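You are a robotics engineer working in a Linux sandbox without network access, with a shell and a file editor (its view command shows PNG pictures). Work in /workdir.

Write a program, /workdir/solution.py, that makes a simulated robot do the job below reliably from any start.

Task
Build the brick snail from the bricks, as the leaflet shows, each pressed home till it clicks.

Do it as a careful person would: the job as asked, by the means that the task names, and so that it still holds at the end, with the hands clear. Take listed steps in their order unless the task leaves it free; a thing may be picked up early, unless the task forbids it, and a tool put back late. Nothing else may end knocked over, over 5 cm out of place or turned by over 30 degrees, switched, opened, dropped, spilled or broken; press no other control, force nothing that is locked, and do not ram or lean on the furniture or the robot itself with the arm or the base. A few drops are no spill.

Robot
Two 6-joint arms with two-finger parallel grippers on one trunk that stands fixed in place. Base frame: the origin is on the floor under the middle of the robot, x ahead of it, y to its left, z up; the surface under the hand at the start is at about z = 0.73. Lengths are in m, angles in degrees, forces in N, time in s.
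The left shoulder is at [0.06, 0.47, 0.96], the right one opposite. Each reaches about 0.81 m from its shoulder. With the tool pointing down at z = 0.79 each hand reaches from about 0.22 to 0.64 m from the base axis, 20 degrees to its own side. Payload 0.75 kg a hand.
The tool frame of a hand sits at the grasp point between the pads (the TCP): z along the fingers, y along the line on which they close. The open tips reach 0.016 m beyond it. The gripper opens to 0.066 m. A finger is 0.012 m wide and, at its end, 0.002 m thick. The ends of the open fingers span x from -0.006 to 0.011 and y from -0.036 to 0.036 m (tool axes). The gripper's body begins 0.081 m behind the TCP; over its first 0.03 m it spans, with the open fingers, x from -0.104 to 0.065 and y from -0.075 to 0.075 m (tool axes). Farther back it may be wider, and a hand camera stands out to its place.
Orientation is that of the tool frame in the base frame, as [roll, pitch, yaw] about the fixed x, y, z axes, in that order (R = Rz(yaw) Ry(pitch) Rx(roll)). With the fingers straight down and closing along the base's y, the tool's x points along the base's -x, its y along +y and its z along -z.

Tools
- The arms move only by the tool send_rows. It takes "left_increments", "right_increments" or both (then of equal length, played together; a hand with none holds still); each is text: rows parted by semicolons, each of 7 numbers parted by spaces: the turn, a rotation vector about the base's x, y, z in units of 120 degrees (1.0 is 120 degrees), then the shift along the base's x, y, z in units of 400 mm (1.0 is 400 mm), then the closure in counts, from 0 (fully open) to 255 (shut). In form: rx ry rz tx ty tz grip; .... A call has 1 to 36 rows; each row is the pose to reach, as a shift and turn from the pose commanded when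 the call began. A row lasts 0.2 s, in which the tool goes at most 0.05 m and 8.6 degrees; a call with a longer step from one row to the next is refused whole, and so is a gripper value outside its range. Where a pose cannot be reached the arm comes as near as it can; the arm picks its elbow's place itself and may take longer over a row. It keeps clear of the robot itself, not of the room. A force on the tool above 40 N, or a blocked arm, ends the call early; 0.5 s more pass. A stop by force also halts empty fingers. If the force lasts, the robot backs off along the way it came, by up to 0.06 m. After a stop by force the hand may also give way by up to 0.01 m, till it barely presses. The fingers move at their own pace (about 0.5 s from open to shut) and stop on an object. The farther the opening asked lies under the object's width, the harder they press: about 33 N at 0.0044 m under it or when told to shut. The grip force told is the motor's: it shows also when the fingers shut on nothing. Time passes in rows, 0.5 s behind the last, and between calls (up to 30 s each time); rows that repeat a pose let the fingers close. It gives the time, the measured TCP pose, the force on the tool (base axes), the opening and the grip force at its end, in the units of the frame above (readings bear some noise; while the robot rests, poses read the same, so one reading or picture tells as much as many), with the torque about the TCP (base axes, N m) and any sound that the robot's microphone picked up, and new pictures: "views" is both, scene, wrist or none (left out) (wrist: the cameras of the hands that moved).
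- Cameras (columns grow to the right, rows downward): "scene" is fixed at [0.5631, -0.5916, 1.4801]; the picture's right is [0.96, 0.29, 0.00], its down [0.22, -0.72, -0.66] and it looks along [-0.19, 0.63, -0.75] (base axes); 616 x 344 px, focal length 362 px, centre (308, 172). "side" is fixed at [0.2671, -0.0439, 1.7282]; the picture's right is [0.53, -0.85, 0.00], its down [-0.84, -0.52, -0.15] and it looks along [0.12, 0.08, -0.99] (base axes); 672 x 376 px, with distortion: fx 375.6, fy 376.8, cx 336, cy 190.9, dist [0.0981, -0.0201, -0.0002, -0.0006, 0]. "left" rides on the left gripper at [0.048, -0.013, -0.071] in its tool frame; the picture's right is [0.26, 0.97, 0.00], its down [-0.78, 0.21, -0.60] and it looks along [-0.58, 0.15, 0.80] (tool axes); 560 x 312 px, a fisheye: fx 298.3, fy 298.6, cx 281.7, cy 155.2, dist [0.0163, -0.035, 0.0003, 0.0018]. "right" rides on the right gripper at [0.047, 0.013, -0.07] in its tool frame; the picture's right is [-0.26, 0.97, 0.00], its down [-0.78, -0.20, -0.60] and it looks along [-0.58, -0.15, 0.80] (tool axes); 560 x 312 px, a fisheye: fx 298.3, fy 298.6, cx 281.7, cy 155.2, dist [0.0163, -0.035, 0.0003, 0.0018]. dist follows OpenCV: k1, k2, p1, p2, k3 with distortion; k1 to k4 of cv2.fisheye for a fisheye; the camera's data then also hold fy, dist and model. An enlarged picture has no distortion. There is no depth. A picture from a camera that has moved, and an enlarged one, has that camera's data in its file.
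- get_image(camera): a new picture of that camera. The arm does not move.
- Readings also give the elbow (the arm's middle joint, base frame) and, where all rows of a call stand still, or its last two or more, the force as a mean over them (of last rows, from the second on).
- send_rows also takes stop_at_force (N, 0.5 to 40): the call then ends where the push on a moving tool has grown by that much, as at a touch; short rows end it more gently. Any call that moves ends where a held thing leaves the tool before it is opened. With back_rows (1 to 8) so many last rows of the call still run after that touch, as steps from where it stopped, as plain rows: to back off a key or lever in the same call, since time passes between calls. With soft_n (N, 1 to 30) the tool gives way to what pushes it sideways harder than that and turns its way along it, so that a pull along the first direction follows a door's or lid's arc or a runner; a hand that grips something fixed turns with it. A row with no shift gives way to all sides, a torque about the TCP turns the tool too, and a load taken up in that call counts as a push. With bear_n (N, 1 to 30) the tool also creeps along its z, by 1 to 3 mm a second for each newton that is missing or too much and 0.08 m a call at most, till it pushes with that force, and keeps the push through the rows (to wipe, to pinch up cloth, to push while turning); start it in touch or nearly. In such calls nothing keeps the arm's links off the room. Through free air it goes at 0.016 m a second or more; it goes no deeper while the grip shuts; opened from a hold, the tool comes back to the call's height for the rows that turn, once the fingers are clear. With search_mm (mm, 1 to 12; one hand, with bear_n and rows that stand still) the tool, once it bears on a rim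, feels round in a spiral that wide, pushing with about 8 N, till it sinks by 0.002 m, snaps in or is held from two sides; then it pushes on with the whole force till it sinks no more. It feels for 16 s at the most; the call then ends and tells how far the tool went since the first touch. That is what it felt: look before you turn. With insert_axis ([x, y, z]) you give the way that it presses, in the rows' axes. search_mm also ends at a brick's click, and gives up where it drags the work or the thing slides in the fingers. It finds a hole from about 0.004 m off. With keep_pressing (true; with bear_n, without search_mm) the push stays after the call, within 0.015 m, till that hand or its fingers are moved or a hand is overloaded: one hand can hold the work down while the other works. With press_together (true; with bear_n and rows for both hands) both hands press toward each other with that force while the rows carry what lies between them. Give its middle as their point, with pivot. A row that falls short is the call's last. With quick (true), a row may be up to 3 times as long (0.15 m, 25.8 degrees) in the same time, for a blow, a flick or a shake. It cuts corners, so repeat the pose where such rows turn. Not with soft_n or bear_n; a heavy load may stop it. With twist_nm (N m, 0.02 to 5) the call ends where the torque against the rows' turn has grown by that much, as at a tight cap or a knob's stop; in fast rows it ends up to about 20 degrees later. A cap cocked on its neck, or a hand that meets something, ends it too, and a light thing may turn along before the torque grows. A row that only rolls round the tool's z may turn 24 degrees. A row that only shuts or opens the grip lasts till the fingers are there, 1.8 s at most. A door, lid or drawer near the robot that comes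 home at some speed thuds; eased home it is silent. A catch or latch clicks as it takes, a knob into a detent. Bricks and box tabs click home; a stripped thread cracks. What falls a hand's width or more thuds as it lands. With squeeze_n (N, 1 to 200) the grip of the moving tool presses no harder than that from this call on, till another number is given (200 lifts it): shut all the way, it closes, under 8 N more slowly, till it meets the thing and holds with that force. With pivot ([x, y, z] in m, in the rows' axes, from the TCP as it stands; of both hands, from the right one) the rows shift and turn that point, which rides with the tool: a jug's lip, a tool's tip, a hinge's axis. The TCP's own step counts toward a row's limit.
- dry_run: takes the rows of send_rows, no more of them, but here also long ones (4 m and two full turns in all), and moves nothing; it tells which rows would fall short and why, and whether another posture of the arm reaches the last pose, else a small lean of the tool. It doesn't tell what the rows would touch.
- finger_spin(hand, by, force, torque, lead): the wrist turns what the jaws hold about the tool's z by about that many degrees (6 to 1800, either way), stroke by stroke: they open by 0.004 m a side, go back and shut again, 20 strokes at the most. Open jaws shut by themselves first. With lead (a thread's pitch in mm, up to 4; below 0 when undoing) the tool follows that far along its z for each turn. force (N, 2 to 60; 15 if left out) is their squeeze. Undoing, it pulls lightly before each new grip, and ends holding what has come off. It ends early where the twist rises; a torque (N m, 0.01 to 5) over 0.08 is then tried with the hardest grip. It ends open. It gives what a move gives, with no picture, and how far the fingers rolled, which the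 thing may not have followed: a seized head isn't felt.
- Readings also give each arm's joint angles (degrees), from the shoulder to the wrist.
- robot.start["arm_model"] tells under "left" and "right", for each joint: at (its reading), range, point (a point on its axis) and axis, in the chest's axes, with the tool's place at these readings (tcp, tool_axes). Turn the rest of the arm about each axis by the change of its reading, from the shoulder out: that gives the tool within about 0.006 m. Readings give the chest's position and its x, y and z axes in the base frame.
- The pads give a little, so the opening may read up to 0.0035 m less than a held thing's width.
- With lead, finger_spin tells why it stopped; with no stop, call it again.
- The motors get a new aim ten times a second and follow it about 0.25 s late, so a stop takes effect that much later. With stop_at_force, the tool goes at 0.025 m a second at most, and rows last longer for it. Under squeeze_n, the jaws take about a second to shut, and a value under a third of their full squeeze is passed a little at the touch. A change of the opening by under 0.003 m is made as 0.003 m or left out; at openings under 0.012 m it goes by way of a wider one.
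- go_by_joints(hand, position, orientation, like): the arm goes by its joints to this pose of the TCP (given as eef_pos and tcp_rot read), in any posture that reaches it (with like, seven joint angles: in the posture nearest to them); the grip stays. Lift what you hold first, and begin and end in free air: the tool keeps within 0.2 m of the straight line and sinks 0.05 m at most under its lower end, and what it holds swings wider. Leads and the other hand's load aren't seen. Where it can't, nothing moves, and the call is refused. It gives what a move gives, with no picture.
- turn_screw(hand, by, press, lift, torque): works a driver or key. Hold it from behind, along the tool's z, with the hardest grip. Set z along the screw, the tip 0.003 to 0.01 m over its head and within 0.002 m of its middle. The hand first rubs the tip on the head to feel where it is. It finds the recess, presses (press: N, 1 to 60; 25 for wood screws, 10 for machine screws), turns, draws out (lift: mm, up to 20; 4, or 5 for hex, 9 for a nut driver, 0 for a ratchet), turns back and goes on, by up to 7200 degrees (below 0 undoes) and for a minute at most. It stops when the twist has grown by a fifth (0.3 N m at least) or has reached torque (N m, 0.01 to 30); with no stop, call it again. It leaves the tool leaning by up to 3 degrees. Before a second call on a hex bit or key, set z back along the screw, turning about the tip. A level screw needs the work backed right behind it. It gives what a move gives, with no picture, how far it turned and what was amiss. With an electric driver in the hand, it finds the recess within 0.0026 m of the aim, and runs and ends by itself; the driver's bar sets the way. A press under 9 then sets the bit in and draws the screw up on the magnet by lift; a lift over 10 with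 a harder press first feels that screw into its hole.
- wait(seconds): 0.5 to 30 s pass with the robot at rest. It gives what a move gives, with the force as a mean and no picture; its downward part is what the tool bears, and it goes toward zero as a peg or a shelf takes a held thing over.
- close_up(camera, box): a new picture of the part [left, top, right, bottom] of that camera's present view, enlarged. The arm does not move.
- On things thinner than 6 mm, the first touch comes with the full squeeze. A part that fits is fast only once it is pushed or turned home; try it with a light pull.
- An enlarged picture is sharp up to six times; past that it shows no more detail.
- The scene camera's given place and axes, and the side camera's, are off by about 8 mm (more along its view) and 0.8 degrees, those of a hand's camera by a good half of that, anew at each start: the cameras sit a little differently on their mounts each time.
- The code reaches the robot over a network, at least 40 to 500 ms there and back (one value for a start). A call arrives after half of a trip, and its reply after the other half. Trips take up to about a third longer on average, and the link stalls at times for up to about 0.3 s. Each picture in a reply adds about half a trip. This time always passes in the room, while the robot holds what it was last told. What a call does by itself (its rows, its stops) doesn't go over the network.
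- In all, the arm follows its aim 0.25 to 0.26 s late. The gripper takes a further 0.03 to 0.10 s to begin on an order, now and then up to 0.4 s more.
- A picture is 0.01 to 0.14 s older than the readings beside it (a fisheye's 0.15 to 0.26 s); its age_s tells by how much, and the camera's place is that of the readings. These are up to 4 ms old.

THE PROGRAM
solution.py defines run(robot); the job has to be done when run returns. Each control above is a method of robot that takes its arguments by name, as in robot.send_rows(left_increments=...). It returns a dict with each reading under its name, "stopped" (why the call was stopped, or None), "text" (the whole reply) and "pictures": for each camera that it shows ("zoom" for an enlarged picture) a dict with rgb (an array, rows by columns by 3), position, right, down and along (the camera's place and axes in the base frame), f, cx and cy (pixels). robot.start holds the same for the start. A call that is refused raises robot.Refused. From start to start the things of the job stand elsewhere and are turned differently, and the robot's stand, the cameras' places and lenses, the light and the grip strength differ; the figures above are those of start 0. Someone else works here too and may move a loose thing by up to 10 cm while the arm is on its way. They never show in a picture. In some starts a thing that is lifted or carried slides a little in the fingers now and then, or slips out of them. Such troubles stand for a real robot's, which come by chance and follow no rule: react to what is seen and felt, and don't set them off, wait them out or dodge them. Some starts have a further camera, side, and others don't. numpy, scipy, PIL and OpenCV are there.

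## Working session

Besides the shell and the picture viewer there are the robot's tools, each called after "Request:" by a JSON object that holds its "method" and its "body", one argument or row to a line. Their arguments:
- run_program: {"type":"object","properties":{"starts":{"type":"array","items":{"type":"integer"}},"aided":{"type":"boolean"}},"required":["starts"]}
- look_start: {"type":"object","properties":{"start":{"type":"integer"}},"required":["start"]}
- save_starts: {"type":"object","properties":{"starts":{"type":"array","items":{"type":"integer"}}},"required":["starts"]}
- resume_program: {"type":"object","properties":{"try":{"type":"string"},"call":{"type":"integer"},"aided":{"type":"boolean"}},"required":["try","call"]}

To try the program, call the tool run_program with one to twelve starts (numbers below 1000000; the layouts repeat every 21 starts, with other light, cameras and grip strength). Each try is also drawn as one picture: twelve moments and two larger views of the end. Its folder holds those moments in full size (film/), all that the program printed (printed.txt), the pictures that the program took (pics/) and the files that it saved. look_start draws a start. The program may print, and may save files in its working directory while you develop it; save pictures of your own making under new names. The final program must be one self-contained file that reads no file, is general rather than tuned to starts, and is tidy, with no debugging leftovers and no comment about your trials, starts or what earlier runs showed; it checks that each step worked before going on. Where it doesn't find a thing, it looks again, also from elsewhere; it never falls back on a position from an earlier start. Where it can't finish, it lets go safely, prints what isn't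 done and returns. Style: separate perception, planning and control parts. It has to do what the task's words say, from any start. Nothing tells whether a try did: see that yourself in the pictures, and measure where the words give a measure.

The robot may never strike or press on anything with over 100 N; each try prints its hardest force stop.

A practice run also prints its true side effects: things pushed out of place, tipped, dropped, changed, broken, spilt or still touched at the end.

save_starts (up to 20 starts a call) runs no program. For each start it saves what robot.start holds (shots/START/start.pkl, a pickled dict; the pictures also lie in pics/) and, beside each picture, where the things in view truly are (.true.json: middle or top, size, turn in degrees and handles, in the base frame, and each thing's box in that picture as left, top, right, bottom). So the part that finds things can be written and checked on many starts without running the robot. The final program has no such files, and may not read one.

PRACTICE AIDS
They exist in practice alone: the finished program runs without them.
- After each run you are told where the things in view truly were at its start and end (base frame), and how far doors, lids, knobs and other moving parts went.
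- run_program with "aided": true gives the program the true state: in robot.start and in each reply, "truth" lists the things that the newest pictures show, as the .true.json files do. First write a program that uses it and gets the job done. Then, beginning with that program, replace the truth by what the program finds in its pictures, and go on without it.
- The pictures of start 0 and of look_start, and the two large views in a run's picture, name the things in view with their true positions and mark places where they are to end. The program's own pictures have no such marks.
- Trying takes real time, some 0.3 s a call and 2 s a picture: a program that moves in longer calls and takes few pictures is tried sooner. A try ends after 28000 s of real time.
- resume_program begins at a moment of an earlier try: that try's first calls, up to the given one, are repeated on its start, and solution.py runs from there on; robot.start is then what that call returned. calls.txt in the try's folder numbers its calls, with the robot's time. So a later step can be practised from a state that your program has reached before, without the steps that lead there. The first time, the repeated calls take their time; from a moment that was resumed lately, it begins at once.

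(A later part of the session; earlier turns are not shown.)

```bash
cd /workdir; cat src/a_geometry.py src/b_shapes.py src/c_tracking.py
```

```text
"""Builds the brick snail of the leaflet with two soft arms, guided by the hand cameras."""
import itertools
from collections import namedtuple

import cv2
import numpy as np
from scipy.spatial import ConvexHull
from scipy.spatial.transform import Rotation

cv2.setNumThreads(1)

# ======================================================================================
# Geometry. Poses are 4x4 matrices; lengths are in metres, angles in radians.
# ======================================================================================

MM = 0.001
DEG = np.pi / 180
UP = np.array([0.0, 0.0, 1.0])


def pose(rotation=None, place=(0, 0, 0)):
    out = np.eye(4)
    if rotation is not None:
        out[:3, :3] = rotation
    out[:3, 3] = place
    return out


def turn(vector):
    return cv2.Rodrigues(np.array(vector, float))[0]


def turn_vector(rotation):
    return Rotation.from_matrix(rotation[:3, :3]).as_rotvec()


def shift(x=0.0, y=0.0, z=0.0):
    return pose(None, (x, y, z))


def flat_pose(x, y, z, yaw):
    return pose(turn(UP * yaw), (x, y, z))


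def inverse(frame):
    rotation = frame[:3, :3].T
    return pose(rotation, -rotation @ frame[:3, 3])


def apply(frame, points):
    return np.asarray(points) @ frame[:3, :3].T + frame[:3, 3]


def nudged(frame, step):
    """The frame after a shift and a turn about its own origin, both in the outer axes."""
    return pose(turn(step[3:]) @ frame[:3, :3], frame[:3, 3] + step[:3])


def difference(goal, frame):
    """The step for which nudged(frame, step) is goal."""
    return np.r_[goal[:3, 3] - frame[:3, 3], turn_vector(goal[:3, :3] @ frame[:3, :3].T)]


def yaw_of(frame):
    return np.arctan2(frame[1, 0] - frame[0, 1], frame[0, 0] + frame[1, 1])


def wrap(angle, period=2 * np.pi):
    return (angle + period / 2) % period - period / 2


def norm(vector):
    return float(np.linalg.norm(vector))


def unit(vectors):
    return vectors / (np.linalg.norm(vectors, axis=-1, keepdims=True) + 1e-12)


def box_corners(low, high):
    return np.array(list(itertools.product(*zip(low, high))), float)


# ======================================================================================
# The parts. A part's frame is in the middle of its underside, x along it, z up.
# ======================================================================================

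PITCH = 16 * MM
BRICK_HEIGHT = 19.2 * MM
PLATE_HEIGHT = 6.4 * MM
STUD_HEIGHT = 4.4 * MM
STUD_OUTER = 4.6 * MM
STUD_INNER = 2.95 * MM
SLOPE_LIP = 7.4 * MM
SEAM = 0.2 * MM


class Shape:
    """A convex body with hollow studs on top, and points along the edges that show."""

    def __init__(self, corners, studs=(), spacing=2.5 * MM, rim_points=12):
        self.corners = np.array(corners, float)
        self.studs = np.array(studs, float).reshape(-1, 3)
        self.planes = self._planes()
        rows = self._body_edges(spacing) + self._stud_edges(rim_points)
        self.point, self.along, self.face_a, self.face_b, self.polarity = map(np.array, zip(*rows))
        self.on_stud = self.polarity != 0
        # Creases too blunt to show count only where they form the outline.
        self.sharp = self.on_stud | ((self.face_a * self.face_b).sum(1) < 0.8)

    def _planes(self):
        planes = []
        for plane in ConvexHull(self.corners).equations:
            if not any(np.allclose(plane, other, atol=1e-6) for other in planes):
                planes.append(plane)
        return np.array(planes)

    def _body_edges(self, spacing):
        on_plane = np.abs(self.corners @ self.planes[:, :3].T + self.planes[:, 3]) < 1e-6
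        rows = []
        for i, j in itertools.combinations(range(len(self.corners)), 2):
            faces = self.planes[on_plane[i] & on_plane[j], :3]
            if len(faces) == 2:
                start, span = self.corners[i], self.corners[j] - self.corners[i]
                count = max(1, round(norm(span) / spacing))
                rows += [(start + span * (k + 0.5) / count, unit(span), *faces, 0) for k in range(count)]
        return rows

    def _stud_edges(self, count):
        """A stud's rim is lighter than its hole and than the ground round it."""
        rows = []
        for stud, k in itertools.product(self.studs, range(count)):
            angle = 2 * np.pi * (k + 0.5) / count
            outward = np.array([np.cos(angle), np.sin(angle), 0])
            rows.append((stud + STUD_INNER * outward, np.cross(UP, outward), UP, UP, 1))
            rows.append((stud + STUD_OUTER * outward, np.cross(UP, outward), UP, UP, -1))
        return rows

    def facing(self, eye):
        """Which edge points face an eye at this place, given in the shape's frame."""
        sight = eye - self.point
        a, b = (sight * self.face_a).sum(1) > 0, (sight * self.face_b).sum(1) > 0
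        return np.where(self.sharp, a | b, a ^ b)

    def hides(self, eye, points, margin=0.0):
        """Which points lie behind the body as seen from the eye; all in the shape's frame."""
        gap = self.planes[:, :3] @ eye + self.planes[:, 3] - margin
        rate = (points - eye) @ self.planes[:, :3].T
        reach = -gap / np.where(np.abs(rate) < 1e-12, 1e-12, rate)
        enters = np.where(rate < 0, reach, 0).max(1)
        leaves = np.where(rate >= 0, reach, 1).min(1)
        return enters < np.minimum(leaves, 1)


class Kind(Shape):
    """One kind of part. Turned by a multiple of `symmetry` about z it looks the same."""

    def __init__(self, form, columns, rows=2, height=BRICK_HEIGHT):
        self.form, self.columns, self.height = form, columns, height
        self.half = np.array([columns, rows]) * PITCH / 2 - SEAM
        x, y = self.half
        grid = [(PITCH * (i - (columns - 1) / 2), PITCH * (j - (rows - 1) / 2), height + STUD_HEIGHT)
                for i in range(columns) for j in range(rows)]
        corners = box_corners((-x, -y, 0), (x, y, height))
        self.symmetry = np.pi / 2 if columns == rows else np.pi
        if form == "slope":
            outline = [(x, 0), (-x, 0), (-x, height), (0, height), (x, SLOPE_LIP)]
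            corners = [(u, side, z) for u, z in outline for side in (-y, y)]
            grid = [stud for stud in grid if stud[0] < 0]
            self.symmetry = 2 * np.pi
        elif form == "round":
            angles = np.arange(20) * np.pi / 10
            corners = [(x * np.cos(a), x * np.sin(a), z) for a in angles for z in (0, height)]
            self.symmetry = 0
        super().__init__(corners, grid, rim_points=8 if form == "plate" else 16)


PLATE = Kind("plate", 12, 6, PLATE_HEIGHT)
TWO, THREE, FOUR = Kind("brick", 2), Kind("brick", 3), Kind("brick", 4)
SLOPE = Kind("slope", 2)
ROUND = Kind("round", 1, 1)


# ======================================================================================
# Perception: fitting a known shape to the edges in a picture.
# ======================================================================================

Fit = namedtuple("Fit", "pose score stud_score count information")


class View:
    """An undistorted picture. `frame` is the camera's pose, as well as it is known."""

    def __init__(self, picture):
        self.rgb = np.ascontiguousarray(picture["rgb"][..., :3], np.uint8)
        self.focal = float(picture["f"])
        self.centre = np.array([picture["cx"], picture["cy"]]) - 0.5
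        axes = np.array([picture["right"], picture["down"], picture["along"]], float).T
        self.frame = pose(Rotation.from_matrix(axes).as_matrix(), picture["position"])
        self.size = np.array(self.rgb.shape[1::-1])
        self.log = np.log(self.rgb.astype(np.float32) + 10)
        self.slopes = gradients(self.log, 0.8)
        self.blocked = np.zeros(self.rgb.shape[:2], np.uint8)

    def project(self, points):
        """Pixels of points that are given in the camera's frame."""
        return points[..., :2] / np.maximum(points[..., 2:], 1e-4) * self.focal + self.centre

    def pixels(self, points):
        return self.project(apply(inverse(self.frame), points))

    def ground(self, pixels, height):
        """Where the rays through these pixels meet the level plane at this height."""
        flat = (np.asarray(pixels, float) - self.centre) / self.focal
        rays = np.concatenate([flat, np.ones_like(flat[..., :1])], -1) @ self.frame[:3, :3].T
        return self.frame[:3, 3] + rays * (height - self.frame[2, 3]) / np.minimum(rays[..., 2:], -1e-3)

    def shows(self, pixels, border=3):
        inside = ((pixels > border) & (pixels < self.size - 1 - border)).all(-1)
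        index = np.clip(np.rint(pixels), 0, self.size - 1).astype(int)
        return inside & (self.blocked[index[..., 1], index[..., 0]] == 0)

    def block(self, corners, grow=0):
        """Marks the outline of a convex body, given in the camera's frame, as out of sight."""
        outline = cv2.convexHull(np.clip(self.project(corners), -2e4, 2e4).astype(np.int32))
        cv2.fillConvexPoly(self.blocked, outline, 1)
        if grow:
            cv2.polylines(self.blocked, [outline], True, 1, 2 * grow)


def gradients(image, blur):
    soft = cv2.GaussianBlur(image, (0, 0), blur)
    return [cv2.Sobel(soft, cv2.CV_32F, *order, scale=0.125) for order in ((1, 0), (0, 1))]


def lookup(image, pixels):
    pixels = pixels.astype(np.float32)
    return cv2.remap(image, pixels[..., 0], pixels[..., 1], cv2.INTER_LINEAR, borderMode=cv2.BORDER_REPLICATE)


Edges = namedtuple("Edges", "point along polarity")


def edges_in_sight(view, bodies, frame, screens=()):
    """Edge points of a rigid group of (shape, pose) at `frame` in the camera's frame.

    `screens` are further (shape, pose in the camera's frame) that may hide them.
    """
    placed = [(shape, frame @ place) for shape, place in bodies]
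    found = []
    for k, ((shape, place), (_, seen)) in enumerate(zip(bodies, placed)):
        keep = np.flatnonzero(shape.facing(inverse(seen)[:3, 3]))
        points = apply(seen, shape.point[keep])
        free = view.shows(view.project(points)) & (points[:, 2] > 0.01)
        keep, points = keep[free], points[free]
        others = [(other, -0.3 * MM) for other in placed[:k] + placed[k + 1:]] + [(s, 1.5 * MM) for s in screens]
        for (other, at), margin in others:
            back = inverse(at)
            free = ~other.hides(back[:3, 3], apply(back, points), margin)
            keep, points = keep[free], points[free]
        found.append((apply(place, shape.point[keep]), shape.along[keep] @ place[:3, :3].T, shape.polarity[keep]))
    return Edges(*map(np.concatenate, zip(*found)))


def edge_normals(view, points, along):
    """Pixels of edge points and the unit normals there; on a stud's rim they point outward."""
    pixels = view.project(points)
    tangent = unit(view.project(points + 1e-4 * along) - pixels)
    return pixels, np.c_[-tangent[:, 1], tangent[:, 0]]


def edge_candidates(view, pixels, normals, polarity, reach, count=4):
    """The strongest edges along each normal: their offsets in pixels and their weights."""
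    steps = np.arange(-int(reach) - 2, int(reach) + 3)
    spots = pixels[:, None] + steps[None, :, None] * normals[:, None]
    gx, gy = (lookup(slope, spots) for slope in view.slopes)
    nx, ny = normals[:, 0, None, None], normals[:, 1, None, None]
    across, sideways = gx * nx + gy * ny, gy * nx - gx * ny
    signed = across.mean(2) * polarity[:, None]
    strength = np.where(polarity[:, None] != 0, signed, np.sqrt((across ** 2).mean(2)))
    clean = strength - 1.2 * np.sqrt((sideways ** 2).mean(2))
    before, at, after = strength[:, :-2], strength[:, 1:-1], strength[:, 2:]
    peak = np.where((at > before) & (at >= after), np.maximum(clean[:, 1:-1] - 0.004, 0), 0)
    offset = steps[1:-1] + 0.5 * (before - after) / np.minimum(before + after - 2 * at, -1e-6)
    best = np.argsort(-peak, axis=1)[:, :count]
    peak = np.take_along_axis(peak, best, 1)
    return np.where(peak > 0, np.take_along_axis(offset, best, 1), 0), peak / (peak + 0.03)


def spread(frame, across=30 * MM, upward=30 * MM, tilt=15 * DEG, yaw=30 * DEG):
    """Information matrix of a guess at `frame`, from how far it may be off in its own axes."""
    axes = np.kron(np.eye(2), frame[:3, :3])
    return axes @ np.diag(np.array([across, across, upward, tilt, tilt, yaw]) ** -2.0) @ axes.T


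def refine(view, bodies, frame, slack=2 * MM, prior=None, screens=()):
    """Moves a rigid group, in the camera's frame, until its edges lie on those in the picture."""
    anchor, stiffness = prior or (frame, spread(frame))
    information = np.zeros((6, 6))
    edges = edges_in_sight(view, bodies, frame, screens)
    if len(edges.point) < 12:
        return Fit(frame, 0.0, 0.0, 0, information)
    scale = view.focal / np.median(apply(frame, edges.point)[:, 2])
    finest = max(0.7, 0.12 * MM * scale)
    for width in np.geomspace(max(slack * scale / 2, finest), finest, 4):
        pixels, normals = edge_normals(view, apply(frame, edges.point), edges.along @ frame[:3, :3].T)
        offsets, weights = edge_candidates(view, pixels, normals, edges.polarity, 2.5 * width + 1)
        for _ in range(4):
            points = apply(frame, edges.point)
            gaps = offsets - ((view.project(points) - pixels) * normals).sum(1)[:, None]
            belief = weights * np.exp(-0.5 * (gaps / width) ** 2)
            share = belief / (belief.sum(1, keepdims=True) + 0.15)
            depth = points[:, 2:]
            pull = np.c_[normals, -(normals * points[:, :2]).sum(1, keepdims=True) / depth] * view.focal / depth
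            jacobian = np.c_[pull, np.cross(points - frame[:3, 3], pull)] / (2 * width)
            information = jacobian.T @ (jacobian * share.sum(1, keepdims=True))
            push = jacobian.T @ (share * gaps).sum(1) / (2 * width) + stiffness @ difference(anchor, frame)
            frame = nudged(frame, np.linalg.solve(information + stiffness, push))
    support = (np.sqrt(weights) * np.exp(-0.5 * (gaps / (1.5 * finest)) ** 2)).max(1)
    holes = edges.polarity > 0
    return Fit(frame, support.mean(), support[holes].mean() if holes.any() else 0.0, len(support), information)


class Search:
    """Slides shapes over a top view of the picture round one spot, to find where their edges fit."""

    BINS = 16

    def __init__(self, view, spot, radius, extent, grain):
        self.view, self.spot, self.grain = view, np.array(spot, float), grain
        self.steps = int(radius / grain) + 1
        self.middle = self.steps + int(extent / grain) + 2
        ticks = np.arange(-2 * self.middle, 2 * self.middle + 2) * grain / 2 - grain / 4
        grid = np.stack([*np.meshgrid(ticks, ticks), np.zeros((len(ticks),) * 2)], -1)
        pixels = view.pixels(grid + self.spot)
        top = cv2.resize(lookup(view.log, pixels), None, fx=0.5, fy=0.5, interpolation=cv2.INTER_AREA)
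        self.maps = self._responses(top, view.shows(pixels[::2, ::2]))

    def _responses(self, top, valid):
        """For each direction: how much like a rim (signed) and like any edge each pixel is."""
        gx, gy = gradients(top, 0.6)
        maps = np.empty((2, self.BINS, *valid.shape), np.float32)
        for k in range(self.BINS // 2):
            cos, sin = np.float32([np.cos(2 * np.pi * k / self.BINS), np.sin(2 * np.pi * k / self.BINS)])
            across = gx * cos + gy * sin
            penalty = 0.7 * np.sqrt(((gy * cos - gx * sin) ** 2).mean(2)) + 0.004
            rise, size = across.mean(2), np.sqrt((across ** 2).mean(2))
            for slot, raw in (((1, k), rise), ((1, k + self.BINS // 2), -rise), ((0, k), size)):
                raw = np.maximum(raw - penalty, 0)
                maps[slot] = cv2.GaussianBlur(np.where(valid, raw / (raw + 0.05), np.float32(0.15)), (0, 0), 0.7)
            maps[0, k + self.BINS // 2] = maps[0, k]
        return maps

    def best(self, bodies, frame, screens=(), most=260):
        """The best level shift of a group that is guessed at `frame` (base frame): score and pose."""
        view = self.view
        seen = inverse(view.frame) @ frame
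        edges = edges_in_sight(view, bodies, seen, screens)
        if len(edges.point) < 12:
            return 0.0, frame
        pick = np.random.default_rng(0).permutation(len(edges.point))[:most]
        points, along, polarity = (field[pick] for field in edges)
        start, ahead = (view.ground(view.project(apply(seen, p)), self.spot[2]) for p in (points, points + 1e-4 * along))
        angle = np.arctan2(*(ahead - start)[:, 1::-1].T) - np.pi / 2 + np.pi * (polarity < 0)
        bins = np.rint(angle / (2 * np.pi) * self.BINS).astype(int) % self.BINS
        cells = np.rint((start - self.spot)[:, :2] / self.grain).astype(int) + self.middle - self.steps
        width = 2 * self.steps + 1
        total = np.zeros((width, width), np.float32)
        for (u, v), k, signed in zip(np.clip(cells, 0, 2 * (self.middle - self.steps)), bins, polarity != 0):
            total += self.maps[int(signed), k, v:v + width, u:u + width]
        v, u = np.unravel_index(total.argmax(), total.shape)
        return total[v, u] / len(bins), shift((u - self.steps) * self.grain, (v - self.steps) * self.grain) @ frame
```

```bash
cd /workdir; cat src/d_hand_eye.py src/f_kinematics.py src/h_arm.py
```

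```text
# ======================================================================================
# Perception: the hand in its own camera.
# ======================================================================================

FINGER_TIP = 16 * MM
FINGER_WEDGE = MM * np.array([(5.2, 0, 16), (-5.2, 0, 16), (-24.8, 5.3, -40), (-24.8, 26.1, -40), (16.2, 26.1, -40)])
FINGER_KNUCKLE = MM * np.array([(13.9 + 11.6 * np.cos(a), y, -52.2 + 11.6 * np.sin(a))
                                for a in np.arange(12) * np.pi / 6 for y in (4.4, 23.6)])
FINGER_ROOT = MM * box_corners((-25, 3, -58), (10, 27, -40))


def on_fingers(points, opening):
    """Points of one finger, placed on both, in the tool's frame."""
    return [(points + (0, opening / 2, 0)) * (1, side, 1) for side in (1, -1)]


def block_fingers(view, mount, opening):
    for part in (FINGER_WEDGE, FINGER_KNUCKLE, FINGER_ROOT):
        for corners in on_fingers(part, opening):
            view.block(apply(inverse(mount), corners), grow=3)


def finger_outline(view, mount, opening):
    """Points on the outline of the finger ends (camera frame) and the outward normals in the picture."""
    points, normals = [], []
    for corners in on_fingers(FINGER_WEDGE, opening):
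        corners = apply(inverse(mount), corners)
        pixels = view.project(corners)
        ring = ConvexHull(pixels).vertices
        for i, j in zip(ring, np.roll(ring, -1)):
            if min(i, j) < 2:
                i, j = sorted((i, j))
                normal = unit(pixels[j] - pixels[i])[::-1] * (1, -1)
                normal *= np.sign(normal @ (pixels[i] - pixels.mean(0)))
                for share in np.linspace(0.1, 0.9, 10) if j < 2 else np.linspace(0.02, 0.4, 20):
                    points.append(corners[i] + share * (corners[j] - corners[i]))
                    normals.append(normal)
    return np.array(points), np.array(normals)


def fit_mount(view, mount, opening):
    """The camera's true place on the hand, from the outline of the dark fingers, and how well it fits."""
    for step, blur in ((2.2 * MM, 3.5), (0.6 * MM, 1.5), (0.15 * MM, 0.8)):
        points, normals = finger_outline(view, mount, opening)
        offsets = np.array(list(itertools.product(range(-8, 9), repeat=3))) * step
        pixels = view.project(points - offsets[:, None])
        gx, gy = (lookup(slope, pixels) for slope in gradients(view.log.mean(2), blur))
        rise = gx * normals[:, 0] + gy * normals[:, 1] - np.abs(gy * normals[:, 0] - gx * normals[:, 1])
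        scores = (rise / (np.abs(rise) + 0.3 / blur)).mean(1)
        mount = mount @ shift(*offsets[scores.argmax()])
    return mount, scores.max()


# ======================================================================================
# Planning: the arm's kinematics.
# ======================================================================================

class Chain:
    """One arm: waist, shoulder, elbow and a wrist of three axes that meet in a point."""

    def __init__(self, model, chest):
        used = [k for k, axis in enumerate(model["axis"]) if norm(axis) > 0.5]
        self.used = used
        self.limits = np.array(model["range"])[used] * DEG
        points = apply(chest, np.array(model["point"])[used])
        self.shoulder = points[1]
        self.hand = np.sign(model["axis"][0][2])
        self.upper = norm(points[2] - points[1])
        self.fore = norm(points[4] - points[2])
        self.tool = norm(apply(chest, model["tcp"]) - points[4])
        upper = points[2] - points[1]
        self.crook = np.arctan2(norm(upper[:2]), upper[2]) - model["at"][1] * DEG

    def links(self, q):
        """The elbow's place, the wrist's place and the tool's pose."""
        plane = turn(UP * self.hand * q[0])
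        elbow = self.shoulder + self.upper * plane @ (np.sin(q[1] + self.crook), 0, np.cos(q[1] + self.crook))
        fore = plane @ turn((0, q[1] + q[2], 0))
        wrist = elbow + self.fore * fore[:, 2]
        axes = fore @ turn(UP * self.hand * q[3]) @ turn((0, q[4], 0)) @ turn(UP * self.hand * q[5])
        return elbow, wrist, pose(axes, wrist + self.tool * axes[:, 2])

    def forward(self, q):
        return self.links(q)[2]

    def stretch(self, frame):
        """How far the wrist is from the shoulder when the tool is at `frame`."""
        return norm(frame[:3, 3] - self.tool * frame[:3, 2] - self.shoulder)

    def solve(self, frame):
        """The joint angles for a tool pose, elbow up. Out of reach, the arm is stretched toward it."""
        reach = frame[:3, 3] - self.tool * frame[:3, 2] - self.shoulder
        span = norm(reach)
        bearing = np.arctan2(reach[1], reach[0])
        inner, bend = np.arccos(np.clip([
            (self.upper ** 2 + span ** 2 - self.fore ** 2) / (2 * self.upper * span),
            (span ** 2 - self.upper ** 2 - self.fore ** 2) / (2 * self.upper * self.fore)], -1, 1))
        lean = np.arctan2(norm(reach[:2]), reach[2]) - inner
        rest = (turn(UP * bearing) @ turn((0, lean + bend, 0))).T @ frame[:3, :3]
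        return np.array([self.hand * bearing, lean - self.crook, bend + self.crook,
                         self.hand * np.arctan2(rest[1, 2], rest[0, 2]), np.arccos(np.clip(rest[2, 2], -1, 1)),
                         self.hand * np.arctan2(rest[2, 1], -rest[2, 0])])

    def jacobian(self, q):
        here = self.forward(q)
        return np.array([difference(self.forward(q + 1e-4 * step), here) / 1e-4 for step in np.eye(6)]).T


# ======================================================================================
# Control: one arm, its gripper and its camera.
# ======================================================================================

PLAY = np.array([0.1, 0.7, 0.35, 0.18, 0.2, 0.13]) * DEG
STIFFNESS = np.array([43.0, 265.0, 190.0, 10.0, 37.0, 10.4])
BIAS_SPREAD = np.array([1.5, 1.5, 1.5, 2.5, 2.5, 2.5]) * DEG
WIDE, NEAR = [80, 0, 480, 222], [140, 40, 420, 196]
FULL_OPENING = 66 * MM


class Arm:
    """`tool` is where the hand truly is, as far as known: the reading, corrected by `bias`."""

    def __init__(self, robot, side):
        self.robot, self.side = robot, side
        start = robot.start
        chest = pose(np.array(start["chest axes"]).T, start["chest position"])
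        self.chain = Chain(start["arm_model"][side], chest)
        self.bias, self.doubt = np.zeros(6), np.diag(BIAS_SPREAD ** 2)
        self.closure = 0
        self._note(start)
        self.aim = self.joints + self._sag(self.joints)
        self.looked_from = self.joints
        self.mount = inverse(self.chain.forward(self.joints)) @ View(start["pictures"][side]).frame

    def _note(self, reply):
        self.reply = reply
        axes = Rotation.from_euler("xyz", reply[self.side + "_tcp_rot"], degrees=True).as_matrix()
        self.joints = self.chain.solve(pose(axes, reply[self.side + "_eef_pos"]))
        self.opening = reply[self.side + "_gripper_width"]

    def _sag(self, q):
        reach = norm((self.chain.links(q)[1] - self.chain.shoulder)[:2])
        return np.array([0, -2.4 * reach, -0.3, 0, 0, 0]) * DEG

    @property
    def tool(self):
        return self.chain.forward(self.joints + self.bias)

    def send(self, aims, hold=0, **options):
        """Plays joint aims as rows. Returns why the call was stopped, if it was."""
        aims = list(aims) + [aims[-1]] * hold
        for first in range(0, len(aims), 36):
            origin = self.chain.forward(self.aim)
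            steps = [difference(self.chain.forward(q), origin) for q in aims[first:first + 36]]
            rows = ";".join(" ".join(f"{v:.6f}" for v in np.r_[s[3:] / (120 * DEG), s[:3] / 0.4]) + f" {self.closure}"
                            for s in steps)
            self._note(self.robot.send_rows(**{self.side + "_increments": rows}, views="none", **options))
            self.aim = aims[first:first + 36][-1]
            if self.reply["stopped"]:
                self.resync()
                return self.reply["stopped"]
        return None

    def resync(self):
        """In free air each joint rests within its play of its aim."""
        rest = self.joints + self._sag(self.joints)
        self.aim = rest + np.clip(self.aim - rest, -PLAY, PLAY)

    def _line(self, start, end, pace):
        """Joint aims that take the TCP along a straight line, easing in and out."""
        a, b = self.chain.forward(start), self.chain.forward(end)
        effort = max(norm(b[:3, 3] - a[:3, 3]) / 0.045, norm(turn_vector(b @ inverse(a))) / (8 * DEG), 1e-6)
        count = int(np.ceil(1.3 * effort / pace))
        while True:
            shares = np.arange(count + 1) / count
            shares = 0.5 * (shares + 0.5 - 0.5 * np.cos(np.pi * shares))
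            frames = [pose(self.chain.forward(start + s * (end - start))[:3, :3], a[:3, 3] + s * (b - a)[:3, 3])
                      for s in shares]
            aims = [self.chain.solve(frame) for frame in frames]
            frames = [self.chain.forward(q) for q in aims]
            steps = np.array([difference(*pair) for pair in zip(frames[1:], frames)])
            if max(map(norm, steps[:, :3])) < 0.048 and max(map(norm, steps[:, 3:])) < 8.3 * DEG:
                return aims[1:]
            count += 1 + count // 6

    def go(self, *goals, pace=1.0, hold=0, **options):
        """Moves the tool through these poses, leading each joint by its sag and its play."""
        aims, last, at = [], self.aim, self.joints
        for goal in goals:
            q = self.chain.solve(goal) - self.bias
            lag = np.clip(last - at - self._sag(at), -PLAY, PLAY)
            lead = np.where(np.abs(q - at) > 0.04 * DEG, PLAY * np.sign(q - at), lag)
            taut = at + self._sag(at) + lead
            aims += self._line(last, taut, 1.0) + self._line(taut, q + self._sag(q) + lead, pace)
            last, at = aims[-1], q
        stopped = self.send(aims, hold, **options)
        self.resync()
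        return stopped

    def push(self, force, rows=3, hold=1, **options):
        """Leans on what the tool touches, straight down, by loading each joint's spring in proportion."""
        torque = self.chain.jacobian(self.joints + self.bias)[2] * -force
        goal = self.joints + self._sag(self.joints) + torque / STIFFNESS + PLAY * np.clip(torque / 0.5, -1, 1)
        return self.send(np.linspace(self.aim, goal, rows + 1)[1:], hold, **options)

    def grip(self, opening, **options):
        self.closure = int(np.clip(round(255 * (1 - opening / FULL_OPENING)), 0, 255))
        self.send([self.aim], 1, **options)

    def look(self, box=WIDE):
        view = View(self.robot.close_up(camera=self.side, box=box)["pictures"]["zoom"])
        view.frame = self.tool @ self.mount
        block_fingers(view, self.mount, self.opening)
        moved = np.abs(self.joints - self.looked_from)
        self.doubt = self.doubt + np.eye(6) * (0.03 * DEG) ** 2 + np.eye(6) * (0.6 * DEG) ** 2 * min(norm(moved), 1)
        self.looked_from = self.joints
        return view

    def sensitivity(self, place):
        """How a thing that is seen at this place moves with the bias of each joint."""
        jacobian = self.chain.jacobian(self.joints + self.bias)
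        jacobian[:3] += np.cross(jacobian[3:].T, place - self.tool[:3, 3]).T
        return jacobian

    def measure(self, view, bodies, guess, unsure, slack=2 * MM, screens=()):
        """Fits a group that is near `guess`, with the covariance `unsure`, both in the base frame."""
        jacobian = self.sensitivity(guess[:3, 3])
        axes = np.kron(np.eye(2), view.frame[:3, :3])
        stiffness = axes.T @ np.linalg.inv(jacobian @ self.doubt @ jacobian.T + unsure) @ axes
        seen = inverse(view.frame) @ guess
        return refine(view, bodies, seen, slack, (seen, stiffness), screens)

    def learn(self, view, fit, known, unsure):
        """Corrects the bias by a fit of something whose pose is `known` with the covariance `unsure`."""
        seen = view.frame @ fit.pose
        jacobian = self.sensitivity(seen[:3, 3])
        axes = np.kron(np.eye(2), view.frame[:3, :3])
        blur = axes @ np.linalg.inv(fit.information + np.eye(6)) @ axes.T + covariance(0.2 * MM, 0.2 * MM, 0.1 * DEG, 0.1 * DEG)
        gain = self.doubt @ jacobian.T @ np.linalg.inv(jacobian @ self.doubt @ jacobian.T + unsure + blur)
        self.bias = self.bias + gain @ difference(known, seen)
        self.doubt = self.doubt - gain @ jacobian @ self.doubt
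        view.frame = self.tool @ self.mount


def covariance(across, upward, tilt, yaw):
    return np.diag(np.array([across, across, upward, tilt, tilt, yaw]) ** 2)
```

```bash
cd /workdir; cat dev/base1.py dev/e_snap.py dev/e_rep.py dev/e_coll.py dev/lib.py dev/mk.sh dev/mont.py dev/plot.py
```

```text
import pickle, builtins, time
np.set_printoptions(precision=2,suppress=True,linewidth=220)
LOG=open('log.txt','w')
def log(*a): builtins.print(*a,file=LOG,flush=True)
def fmt(d): return '[%6.1f %6.1f %6.1f |%5.1f %5.1f %5.1f]'%(*(d[:3]/MM),*(d[3:]/DEG))
TABLE=0.73
def kind_of(name):
    if 'plate' in name: return PLATE
    if 'sloped' in name: return SLOPE
    if 'round' in name: return ROUND
    for k,v in (('by-two',TWO),('by-three',THREE),('by-four',FOUR)):
        if k in name: return v
def true_pose(t):
    return flat_pose(t['centre'][0],t['centre'][1],t['foot_top_z'][0],t['yaw']*DEG)
def truth(robot):
    return robot.get_image(camera='scene')['truth']
def flatten(f,z=TABLE): return flat_pose(f[0,3],f[1,3],z,yaw_of(f))
DOWN=pose(turn((0,np.pi,0)))
def draw(view,bodies,frame,img=None,col=(0,255,255),screens=()):
    if img is None: img=np.ascontiguousarray(view.rgb[...,::-1]).copy()
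    e=edges_in_sight(view,bodies,frame,screens)
    for p in view.project(apply(frame,e.point)):
        cv2.circle(img,tuple(np.rint(p*16).astype(int)),10,col,-1,cv2.LINE_AA,4)
    return img
N=[0]
def save(img,tag):
    N[0]+=1;cv2.imwrite('v%03d_%s.jpg'%(N[0],tag),img)
def calibrate(arm):
    v=arm.look();m,s=fit_mount(v,arm.mount,arm.opening);log('mount',(m-arm.mount)[:3,3]*1000,s);arm.mount=m
def sight(arm,view,bodies,guess,radius,extent,screens=(),yaws=(0,),sure=None,tag=''):
    s=Search(view,guess[:3,3]+UP*.02*(bodies[0][0] is not PLATE)+UP*.01*(bodies[0][0] is PLATE),radius,extent,.8*MM)
    sc=[(k,inverse(view.frame)@p) for k,p in screens]
    c,g=max((s.best(bodies,guess@flat_pose(0,0,0,y*DEG),sc) for y in yaws),key=lambda a:a[0])
    fit=arm.measure(view,bodies,g,covariance(.01,.0005,.1*DEG,5*DEG),3*MM,sc)
    fit=arm.measure(view,bodies,view.frame@fit.pose,covariance(.01,.0005,.1*DEG,5*DEG),1*MM,sc)
    raw=view.frame@fit.pose
    if fit.score>.55: arm.learn(view,fit,guess,sure if sure is not None else covariance(.008,.0003,.05*DEG,1.5*DEG))
    log('sight',tag,'%.2f %.2f n%d'%(c,fit.score,fit.count),fmt(difference(raw,guess)),'->',fmt(difference(view.frame@fit.pose,guess)),'bias',arm.bias/DEG)
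    return fit
def roll_ok(arm,frames):
    def cost(f):
        q=arm.chain.solve(f);return abs(q[5])
    return min(frames,key=cost)
def state(arm,tag=''):
    r=arm.reply;s=arm.side
    log('  ',tag,'t %.1f'%r['time'],'F',np.array(r[s+'_ft_force']),'M',np.array(r[s+'_moment']),'w',r[s+'_gripper_width'],r[s+'_grip_force'],'z %.4f'%arm.tool[2,3],r['stopped'] or '', [l for l in r['text'].split('\n') if not l.startswith(('left','right','time','chest','pic','stop'))][:4])
def pick(arm,kind,p,name,flip=None,depth=9*MM):
    cands=[flat_pose(0,0,0,a) for a in ((0,np.pi) if flip is None else (flip,))]
    g=roll_ok(arm,[p@c@shift(0,0,depth+FINGER_TIP)@DOWN for c in cands]);rel=inverse(p)@g
    here=arm.tool;up=here.copy();up[2,3]=max(here[2,3],.87)
    arm.go(up,shift(0,0,.87-g[2,3])@g,shift(0,0,.06)@g);log('hover',fmt(difference(arm.tool,shift(0,0,.06)@g)))
    if not hasattr(arm,'cal'): calibrate(arm);arm.cal=1
    B=[(kind,np.eye(4))]
    for h,rad in((.025,.025),(0,.008)):
        if h:
            tt=[t for t in truth(arm.robot) if kind_of(t['name']) is kind and t['name']==name]
            pp=min((true_pose(t) for t in tt),key=lambda f:norm(f[:3,3]-p[:3,3]))
            if norm(pp[:3,3]-p[:3,3])>.01: log('MOVED',fmt(difference(pp,p)));return pick(arm,kind,pp,name,flip,depth)
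        v=arm.look();fit=sight(arm,v,B,p,rad,.045,yaws=(-6,-3,0,3,6),tag='pick');save(draw(v,B,fit.pose),'pick')
        p=flatten(v.frame@fit.pose);g=p@rel
        arm.go(shift(0,0,h)@g,pace=.5);log('at',fmt(difference(arm.tool,shift(0,0,h)@g)))
    if norm(difference(arm.tool,g)[:3])>1.5*MM: arm.go(g);log('at',fmt(difference(arm.tool,g)))
    exp=inverse(arm.tool)@p
    arm.grip(0);state(arm,'grip')
    arm.go(shift(0,0,.03)@g,pace=.5)
    v=arm.look();fit=refine(v,B,inverse(arm.mount)@inverse(rel),5*MM);fit=refine(v,B,fit.pose,1*MM);save(draw(v,B,fit.pose),'held')
    held=arm.mount@fit.pose;log('held',fit.score,fit.count,fmt(difference(held,inverse(rel))),'vs seen',fmt(difference(held,exp)))
    return held
def servo_look(arm,kind,held,bodies,plate,seat,rad=.006,tag=''):
    B=[(kind,np.eye(4))];v=arm.look()
    h=refine(v,B,inverse(arm.mount)@held,2*MM);h=refine(v,B,h.pose,.7*MM);held=arm.mount@h.pose
    fit=sight(arm,v,bodies,plate,rad,.11,[(kind,v.frame@h.pose)],yaws=(-3,0,3) if rad>.007 else (0,),tag='plate')
    save(draw(v,B,h.pose,draw(v,bodies,fit.pose,screens=[(kind,h.pose)]),(255,0,255)),'place')
    err=difference(inverse(fit.pose@seat)@h.pose,np.eye(4))
    log('REL',tag,fmt(err),'held %.2f'%h.score,fmt(difference(held,inverse(DOWN)@shift(0,0,-.0235))) )
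    return held,v.frame@fit.pose,err
def seat_of(col,n,layer,yaw=0): return flat_pose((col+(n-1)/2-5.5)*PITCH,0,PLATE_HEIGHT+layer*BRICK_HEIGHT,yaw)
def approach(arm,kind,held,bodies,plate,seat,off=(0,0),tol=.5*MM):
    g=plate@seat@inverse(held)
    a=arm.tool;a[2,3]=.87
    arm.go(a,shift(0,0,.87-g[2,3])@g,shift(0,0,.035)@g)
    held,plate,err=servo_look(arm,kind,held,bodies,plate,seat,.008)
    for i in range(7):
        h=.015 if i==0 else .008
        arm.go(plate@seat@shift(*off,h)@inverse(held),pace=.5)
        held,plate,err=servo_look(arm,kind,held,bodies,plate,seat,.004)
        if i and norm(err[:2]-off)<tol: break
    return held,plate
def run(robot):
    T=robot.start['truth'];rng=np.random.default_rng(0)
    P=true_pose([t for t in T if 'plate' in t['name']][0])
    arm=min((Arm(robot,s) for s in('left','right')),key=lambda a:norm(a.chain.shoulder-P[:3,3]))
    other=Arm(robot,'left' if arm.side=='right' else 'right')
    sg=np.sign(other.chain.shoulder[1]);other.go(pose(other.tool[:3,:3],(.3,.42*sg,1.03)))
    bricks=sorted([t for t in T if kind_of(t['name']) in(TWO,THREE,FOUR)],key=lambda t:norm(arm.chain.shoulder-t['centre']))
    if norm(apply(P,(.05,0,0))-arm.chain.shoulder)<norm(apply(P,(-.05,0,0))-arm.chain.shoulder): P=P@flat_pose(0,0,0,np.pi)
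    bodies=[(PLATE,np.eye(4))];L=[]
    for layer,t in enumerate(bricks[:4]):
        kind=kind_of(t['name']);log('=====',t['name'])
        held=pick(arm,kind,true_pose(t),t['name'],depth=11*MM)
        seat=min((seat_of(1+5*(layer%2),kind.columns,layer//2,y) for y in(0,np.pi)),key=lambda s:abs(arm.chain.solve(P@s@inverse(held))[5]))
        held,P=approach(arm,kind,held,bodies,P,seat,tol=.005)
        for k,r in enumerate((1.8,1.3,.8,.4,0,0,0,0,0)):
            a=rng.uniform(0,7);off=r*MM*np.array([np.cos(a),np.sin(a)])
            g=P@seat@shift(*off,.003)@inverse(held)
            arm.go(shift(0,0,.006)@g);arm.go(g,pace=.15);state(arm,'touch')
            held,P,e0=servo_look(arm,kind,held,bodies,P,seat,.004)
            for F in ((15,25) if layer!=1 else (20,)):
                if layer==1: arm.send([arm.aim],2,bear_n=20,search_mm=3);log(arm.reply['text'][-700:])
                else: arm.push(F)
                state(arm,'press');rep=arm.reply
                held,P,e1=servo_look(arm,kind,held,bodies,P,seat,.004)
                log('RES',k,F,'want',off*1000,fmt(e0),'->',fmt(e1),'F',rep[arm.side+'_ft_force'],'click' in rep['text'])
                if e1[2]<1*MM: break
            arm.push(0);arm.resync()
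            if e1[2]<1*MM: break
            arm.go(shift(0,0,.005)@arm.tool,pace=.3)
            held,P,e2=servo_look(arm,kind,held,bodies,P,seat,.004)
        arm.grip(.04);arm.go(shift(0,0,.05)@arm.tool,pace=.5);arm.grip(.066)
        bodies.append((kind,seat))
def run(robot):
    arm=Arm(robot,'right');other=Arm(robot,'left');other.go(pose(other.tool[:3,:3],(.3,.42,1.03)))
    g=flat_pose(.42,-.2,.84,.3)@DOWN;arm.go(g);L={}
    C=arm.chain;a0=C.solve(g)
    back=np.array([.6,-2.5,-1.2,1,2.5,1])*DEG
    def stroke(tag,a,rows,hold=0):
        arm.send([a+back*.7,a+back,a+back]+[a+back*s for s in rows],hold)
        L.setdefault(tag,[]).append((a,arm.joints.copy(),np.array(arm.reply['right_joint angles'])[C.used]*DEG,arm.reply['right_ft_force'],arm.reply['right_moment'],arm.reply['time']))
    lin=lambda n:np.linspace(1,0,n+1)[1:]
    for k in range(14): stroke('same4',a0,lin(4))
    for tag,rows,hold in(('n1',lin(1),0),('n4',lin(4),0),('n4hold',lin(4),5),('n12',lin(12),0),('n25',lin(25),0)):
        for k in range(14): stroke(tag,C.solve(shift(k*.2*MM,0,0)@g),rows,hold)
    pickle.dump((L,C.__dict__),open('log.pkl','wb'))
    for tag,l in L.items():
        D=np.array([difference(C.forward(x[1]),C.forward(x[0])) for x in l]);Q=np.array([x[1]-x[0] for x in l])/DEG
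        log(tag,fmt(D.mean(0)),fmt(D.std(0)),Q.mean(0),Q.std(0))
def tiles(view, grain=0.8*MM, overlap=90*MM):
    ground=np.array([(x,y,TABLE) for x in np.linspace(.19,.77,30) for y in np.linspace(-.48,.48,45)])
    pixels=view.pixels(ground);keep=view.shows(pixels,0);pixels,ground=pixels[keep],ground[keep]
    depth=np.linalg.norm(ground-view.frame[:3,3],axis=1)
    boxes=[]
    while len(pixels):
        k=pixels[:,1].argmin();scale=view.focal/depth[k]
        size=np.minimum(view.size*grain*scale,view.size);margin=overlap/2*scale
        band=pixels[:,1]<pixels[k,1]+size[1]-2*margin
        low=np.clip(np.array([pixels[band,0].min(),pixels[k,1]])-margin,0,view.size-size);high=low+size
        done=((pixels>=np.where(low>0,low+margin-1,-1))&(pixels<=np.where(high<view.size,high-margin,1e9))).all(1)
        boxes.append([*low.round().tolist(),*high.round().tolist()]);pixels,depth=pixels[~done],depth[~done]
    return boxes
def park_pose(arm):
    sg=np.sign(arm.chain.shoulder[1]);b=70*DEG*sg
    return flat_pose(arm.chain.shoulder[0]+.22*np.cos(b),arm.chain.shoulder[1]+.22*np.sin(b),.98,b)@DOWN
def slim(p): return {k:v for k,v in p.items()}
def run(robot):
    arms=[Arm(robot,s) for s in('left','right')];D=dict(truth=robot.start['truth'],fixed=[],wrist=[])
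    for a in arms:
        v=a.look();D['wrist'].append(('start',a.side,v.rgb,v.focal,v.centre,a.tool,a.mount,a.opening,a.joints))
    for a in arms:
        sg=np.sign(a.chain.shoulder[1]);a.go(flat_pose(.32,.42*sg,.98,0)@DOWN,park_pose(a));state(a,'park')
    for cam in('side','scene'):
        if cam not in robot.start['pictures']: continue
        p=robot.get_image(camera=cam)['pictures'][cam];D[cam]=p
        bs=tiles(View(p));log(cam,bs)
        for b in bs: D['fixed'].append((cam,robot.close_up(camera=cam,box=b)['pictures']['zoom']))
    for a in arms:
        sg=np.sign(a.chain.shoulder[1]);a.go(flat_pose(.32,.42*sg,.98,0)@DOWN)
        for x,t in((.27,0),(.42,10),(.5,30)):
            a.go(flat_pose(x,.22*sg,.93,0)@pose(turn((0,-t*DEG,0)))@DOWN);state(a)
            v=a.look();D['wrist'].append(('sweep',a.side,v.rgb,v.focal,v.centre,a.tool,a.mount,a.opening,a.joints))
        a.go(flat_pose(.32,.42*sg,.98,0)@DOWN)
    D['end']=truth(robot);D['model']=robot.start['arm_model']
    pickle.dump(D,open('log.pkl','wb'))
import glob,sys,pickle,json,time
src=''.join(open(f).read() for f in sorted(glob.glob('/workdir/src/[a-y]_*.py')))
open('/tmp/_all.py','w').write(src)
exec(compile(src,'/tmp/_all.py','exec'))
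sys.path.insert(0,'/workdir')
from dev.mont import mont
np.set_printoptions(precision=2,suppress=True,linewidth=200)
def kind_of(name):
    if 'plate' in name: return PLATE
    if 'sloped' in name: return SLOPE
    if 'round' in name: return ROUND
    for k,v in (('by-two',TWO),('by-three',THREE),('by-four',FOUR)):
        if k in name: return v
def true_pose(t):
    return flat_pose(t['centre'][0],t['centre'][1],t['foot_top_z'][0],t['yaw']*DEG)
def draw(view,bodies,frame,img=None,col=(0,255,255),screens=(),k=1):
    if img is None: img=cv2.resize(np.ascontiguousarray(view.rgb[...,::-1]),None,fx=k,fy=k,interpolation=cv2.INTER_CUBIC)
    e=edges_in_sight(view,bodies,frame,screens)
    for p in view.project(apply(frame,e.point)):
        p=(p+.5)*k-.5
        cv2.circle(img,tuple(np.rint(p*16).astype(int)),14,col,-1,cv2.LINE_AA,4)
    return img
def fmt(d): return '[%6.1f %6.1f %6.1f | %5.1f %5.1f %5.1f]'%(*(d[:3]/MM),*(d[3:]/DEG))
from dev.plot import plot
#!/bin/bash
# usage: mk.sh experiment.py  -> solution.py = sources + experiment
cd /workdir; cat src/[a-y]_*.py "$@" > solution.py; python3 -m py_compile solution.py && echo built
import sys,cv2,numpy as np
def mont(ims,cols,out,size=None):
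    if size: ims=[cv2.resize(i,(size,int(size*i.shape[0]/i.shape[1])),interpolation=cv2.INTER_AREA) for i in ims]
    h=max(i.shape[0] for i in ims);w=max(i.shape[1] for i in ims)
    rows=(len(ims)+cols-1)//cols
    o=np.zeros((rows*h,cols*w,3),np.uint8)
    for k,i in enumerate(ims): o[k//cols*h:k//cols*h+i.shape[0],k%cols*w:k%cols*w+i.shape[1]]=i
    cv2.imwrite(out,o)
if __name__=='__main__':
    mont([cv2.imread(f) for f in sys.argv[4:]],int(sys.argv[2]),sys.argv[1],int(sys.argv[3]))
import cv2,numpy as np
def plot(panels,out,cols=3,W=600,H=330):
    rows=(len(panels)+cols-1)//cols;img=np.full((rows*H,cols*W,3),255,np.uint8)
    for k,(title,series) in enumerate(panels):
        ox,oy=k%cols*W,k//cols*H
        S=[(np.arange(len(s)),np.array(s,float)) if not isinstance(s,tuple) else (np.array(s[0],float),np.array(s[1],float)) for s in series]
        x0,x1=min(s[0].min() for s in S),max(s[0].max() for s in S);y0,y1=min(s[1].min() for s in S),max(s[1].max() for s in S)
        cv2.rectangle(img,(ox+10,oy+25),(ox+W-10,oy+H-10),(200,200,200))
        cv2.putText(img,'%s y %.2f..%.2f x %.2f..%.2f'%(title,y0,y1,x0,x1),(ox+10,oy+18),0,.5,(0,0,0))
        for (x,y),c,raw in zip(S,[(255,0,0),(0,0,255),(0,160,0),(0,0,0),(255,0,255),(0,170,220)]*3,series):
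            p=np.c_[ox+10+(x-x0)/(x1-x0+1e-9)*(W-20),oy+H-10-(y-y0)/(y1-y0+1e-9)*(H-35)].astype(np.int32)
            if not isinstance(raw,tuple): cv2.polylines(img,[p],False,c,1,cv2.LINE_AA)
            for a in p: cv2.circle(img,tuple(a),2 if isinstance(raw,tuple) else 1,c,-1)
    cv2.imwrite(out,img)
```

View /workdir/start0/pics/000_scene.png

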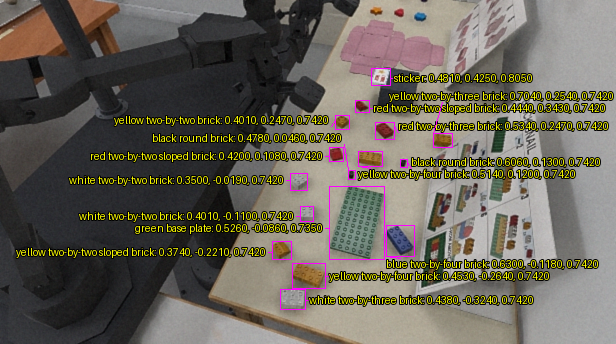

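View /workdir/start0/pics/000_side.png

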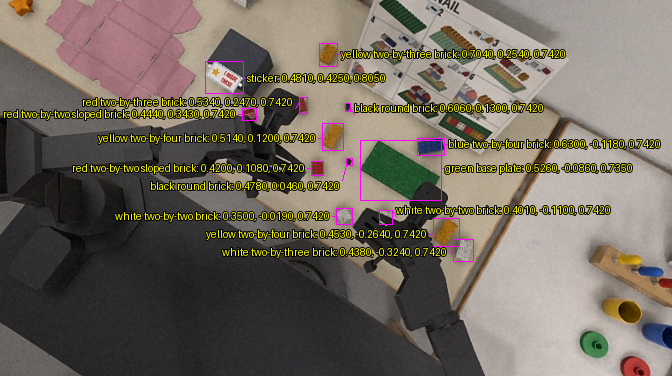

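Request:
{"method": "save_starts", "body": {
  "starts": [21,22,23,24,25,26,27,28,29,30,31,32,33,34,35,36,37,38,39,40]
}}

```text
shots/21: start.pkl, pics/000_scene.true.json, pics/000_right.true.json, pics/000_left.true.json, pics/000_side.true.json
shots/22: start.pkl, pics/000_scene.true.json, pics/000_right.true.json, pics/000_left.true.json, pics/000_side.true.json
shots/23: start.pkl, pics/000_scene.true.json, pics/000_right.true.json, pics/000_left.true.json, pics/000_side.true.json
shots/24: start.pkl, pics/000_scene.true.json, pics/000_right.true.json, pics/000_left.true.json, pics/000_side.true.json
shots/25: start.pkl, pics/000_scene.true.json, pics/000_right.true.json, pics/000_left.true.json, pics/000_side.true.json
shots/26: start.pkl, pics/000_scene.true.json, pics/000_right.true.json, pics/000_left.true.json, pics/000_side.true.json
shots/27: start.pkl, pics/000_scene.true.json, pics/000_right.true.json, pics/000_left.true.json, pics/000_side.true.json
shots/28: start.pkl, pics/000_scene.true.json, pics/000_right.true.json, pics/000_left.true.json, pics/000_side.true.json
shots/29: start.pkl, pics/000_scene.true.json, pics/000_right.true.json, pics/000_left.true.json, pics/000_side.true.json
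shots/30: start.pkl, pics/000_scene.true.json, pics/000_right.true.json, pics/000_left.true.json, pics/000_side.true.json
shots/31: start.pkl, pics/000_scene.true.json, pics/000_right.true.json, pics/000_left.true.json, pics/000_side.true.json
shots/32: start.pkl, pics/000_scene.true.json, pics/000_right.true.json, pics/000_left.true.json, pics/000_side.true.json
shots/33: start.pkl, pics/000_scene.true.json, pics/000_right.true.json, pics/000_left.true.json, pics/000_side.true.json
shots/34: start.pkl, pics/000_scene.true.json, pics/000_right.true.json, pics/000_left.true.json, pics/000_side.true.json
shots/35: start.pkl, pics/000_scene.true.json, pics/000_right.true.json, pics/000_left.true.json, pics/000_side.true.json
shots/36: start.pkl, pics/000_scene.true.json, pics/000_right.true.json, pics/000_left.true.json, pics/000_side.true.json
shots/37: start.pkl, pics/000_scene.true.json, pics/000_right.true.json, pics/000_left.true.json, pics/000_side.true.json
shots/38: start.pkl, pics/000_scene.true.json, pics/000_right.true.json, pics/000_left.true.json, pics/000_side.true.json
shots/39: start.pkl, pics/000_scene.true.json, pics/000_right.true.json, pics/000_left.true.json, pics/000_side.true.json
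shots/40: start.pkl, pics/000_scene.true.json, pics/000_right.true.json, pics/000_left.true.json, pics/000_side.true.json
```

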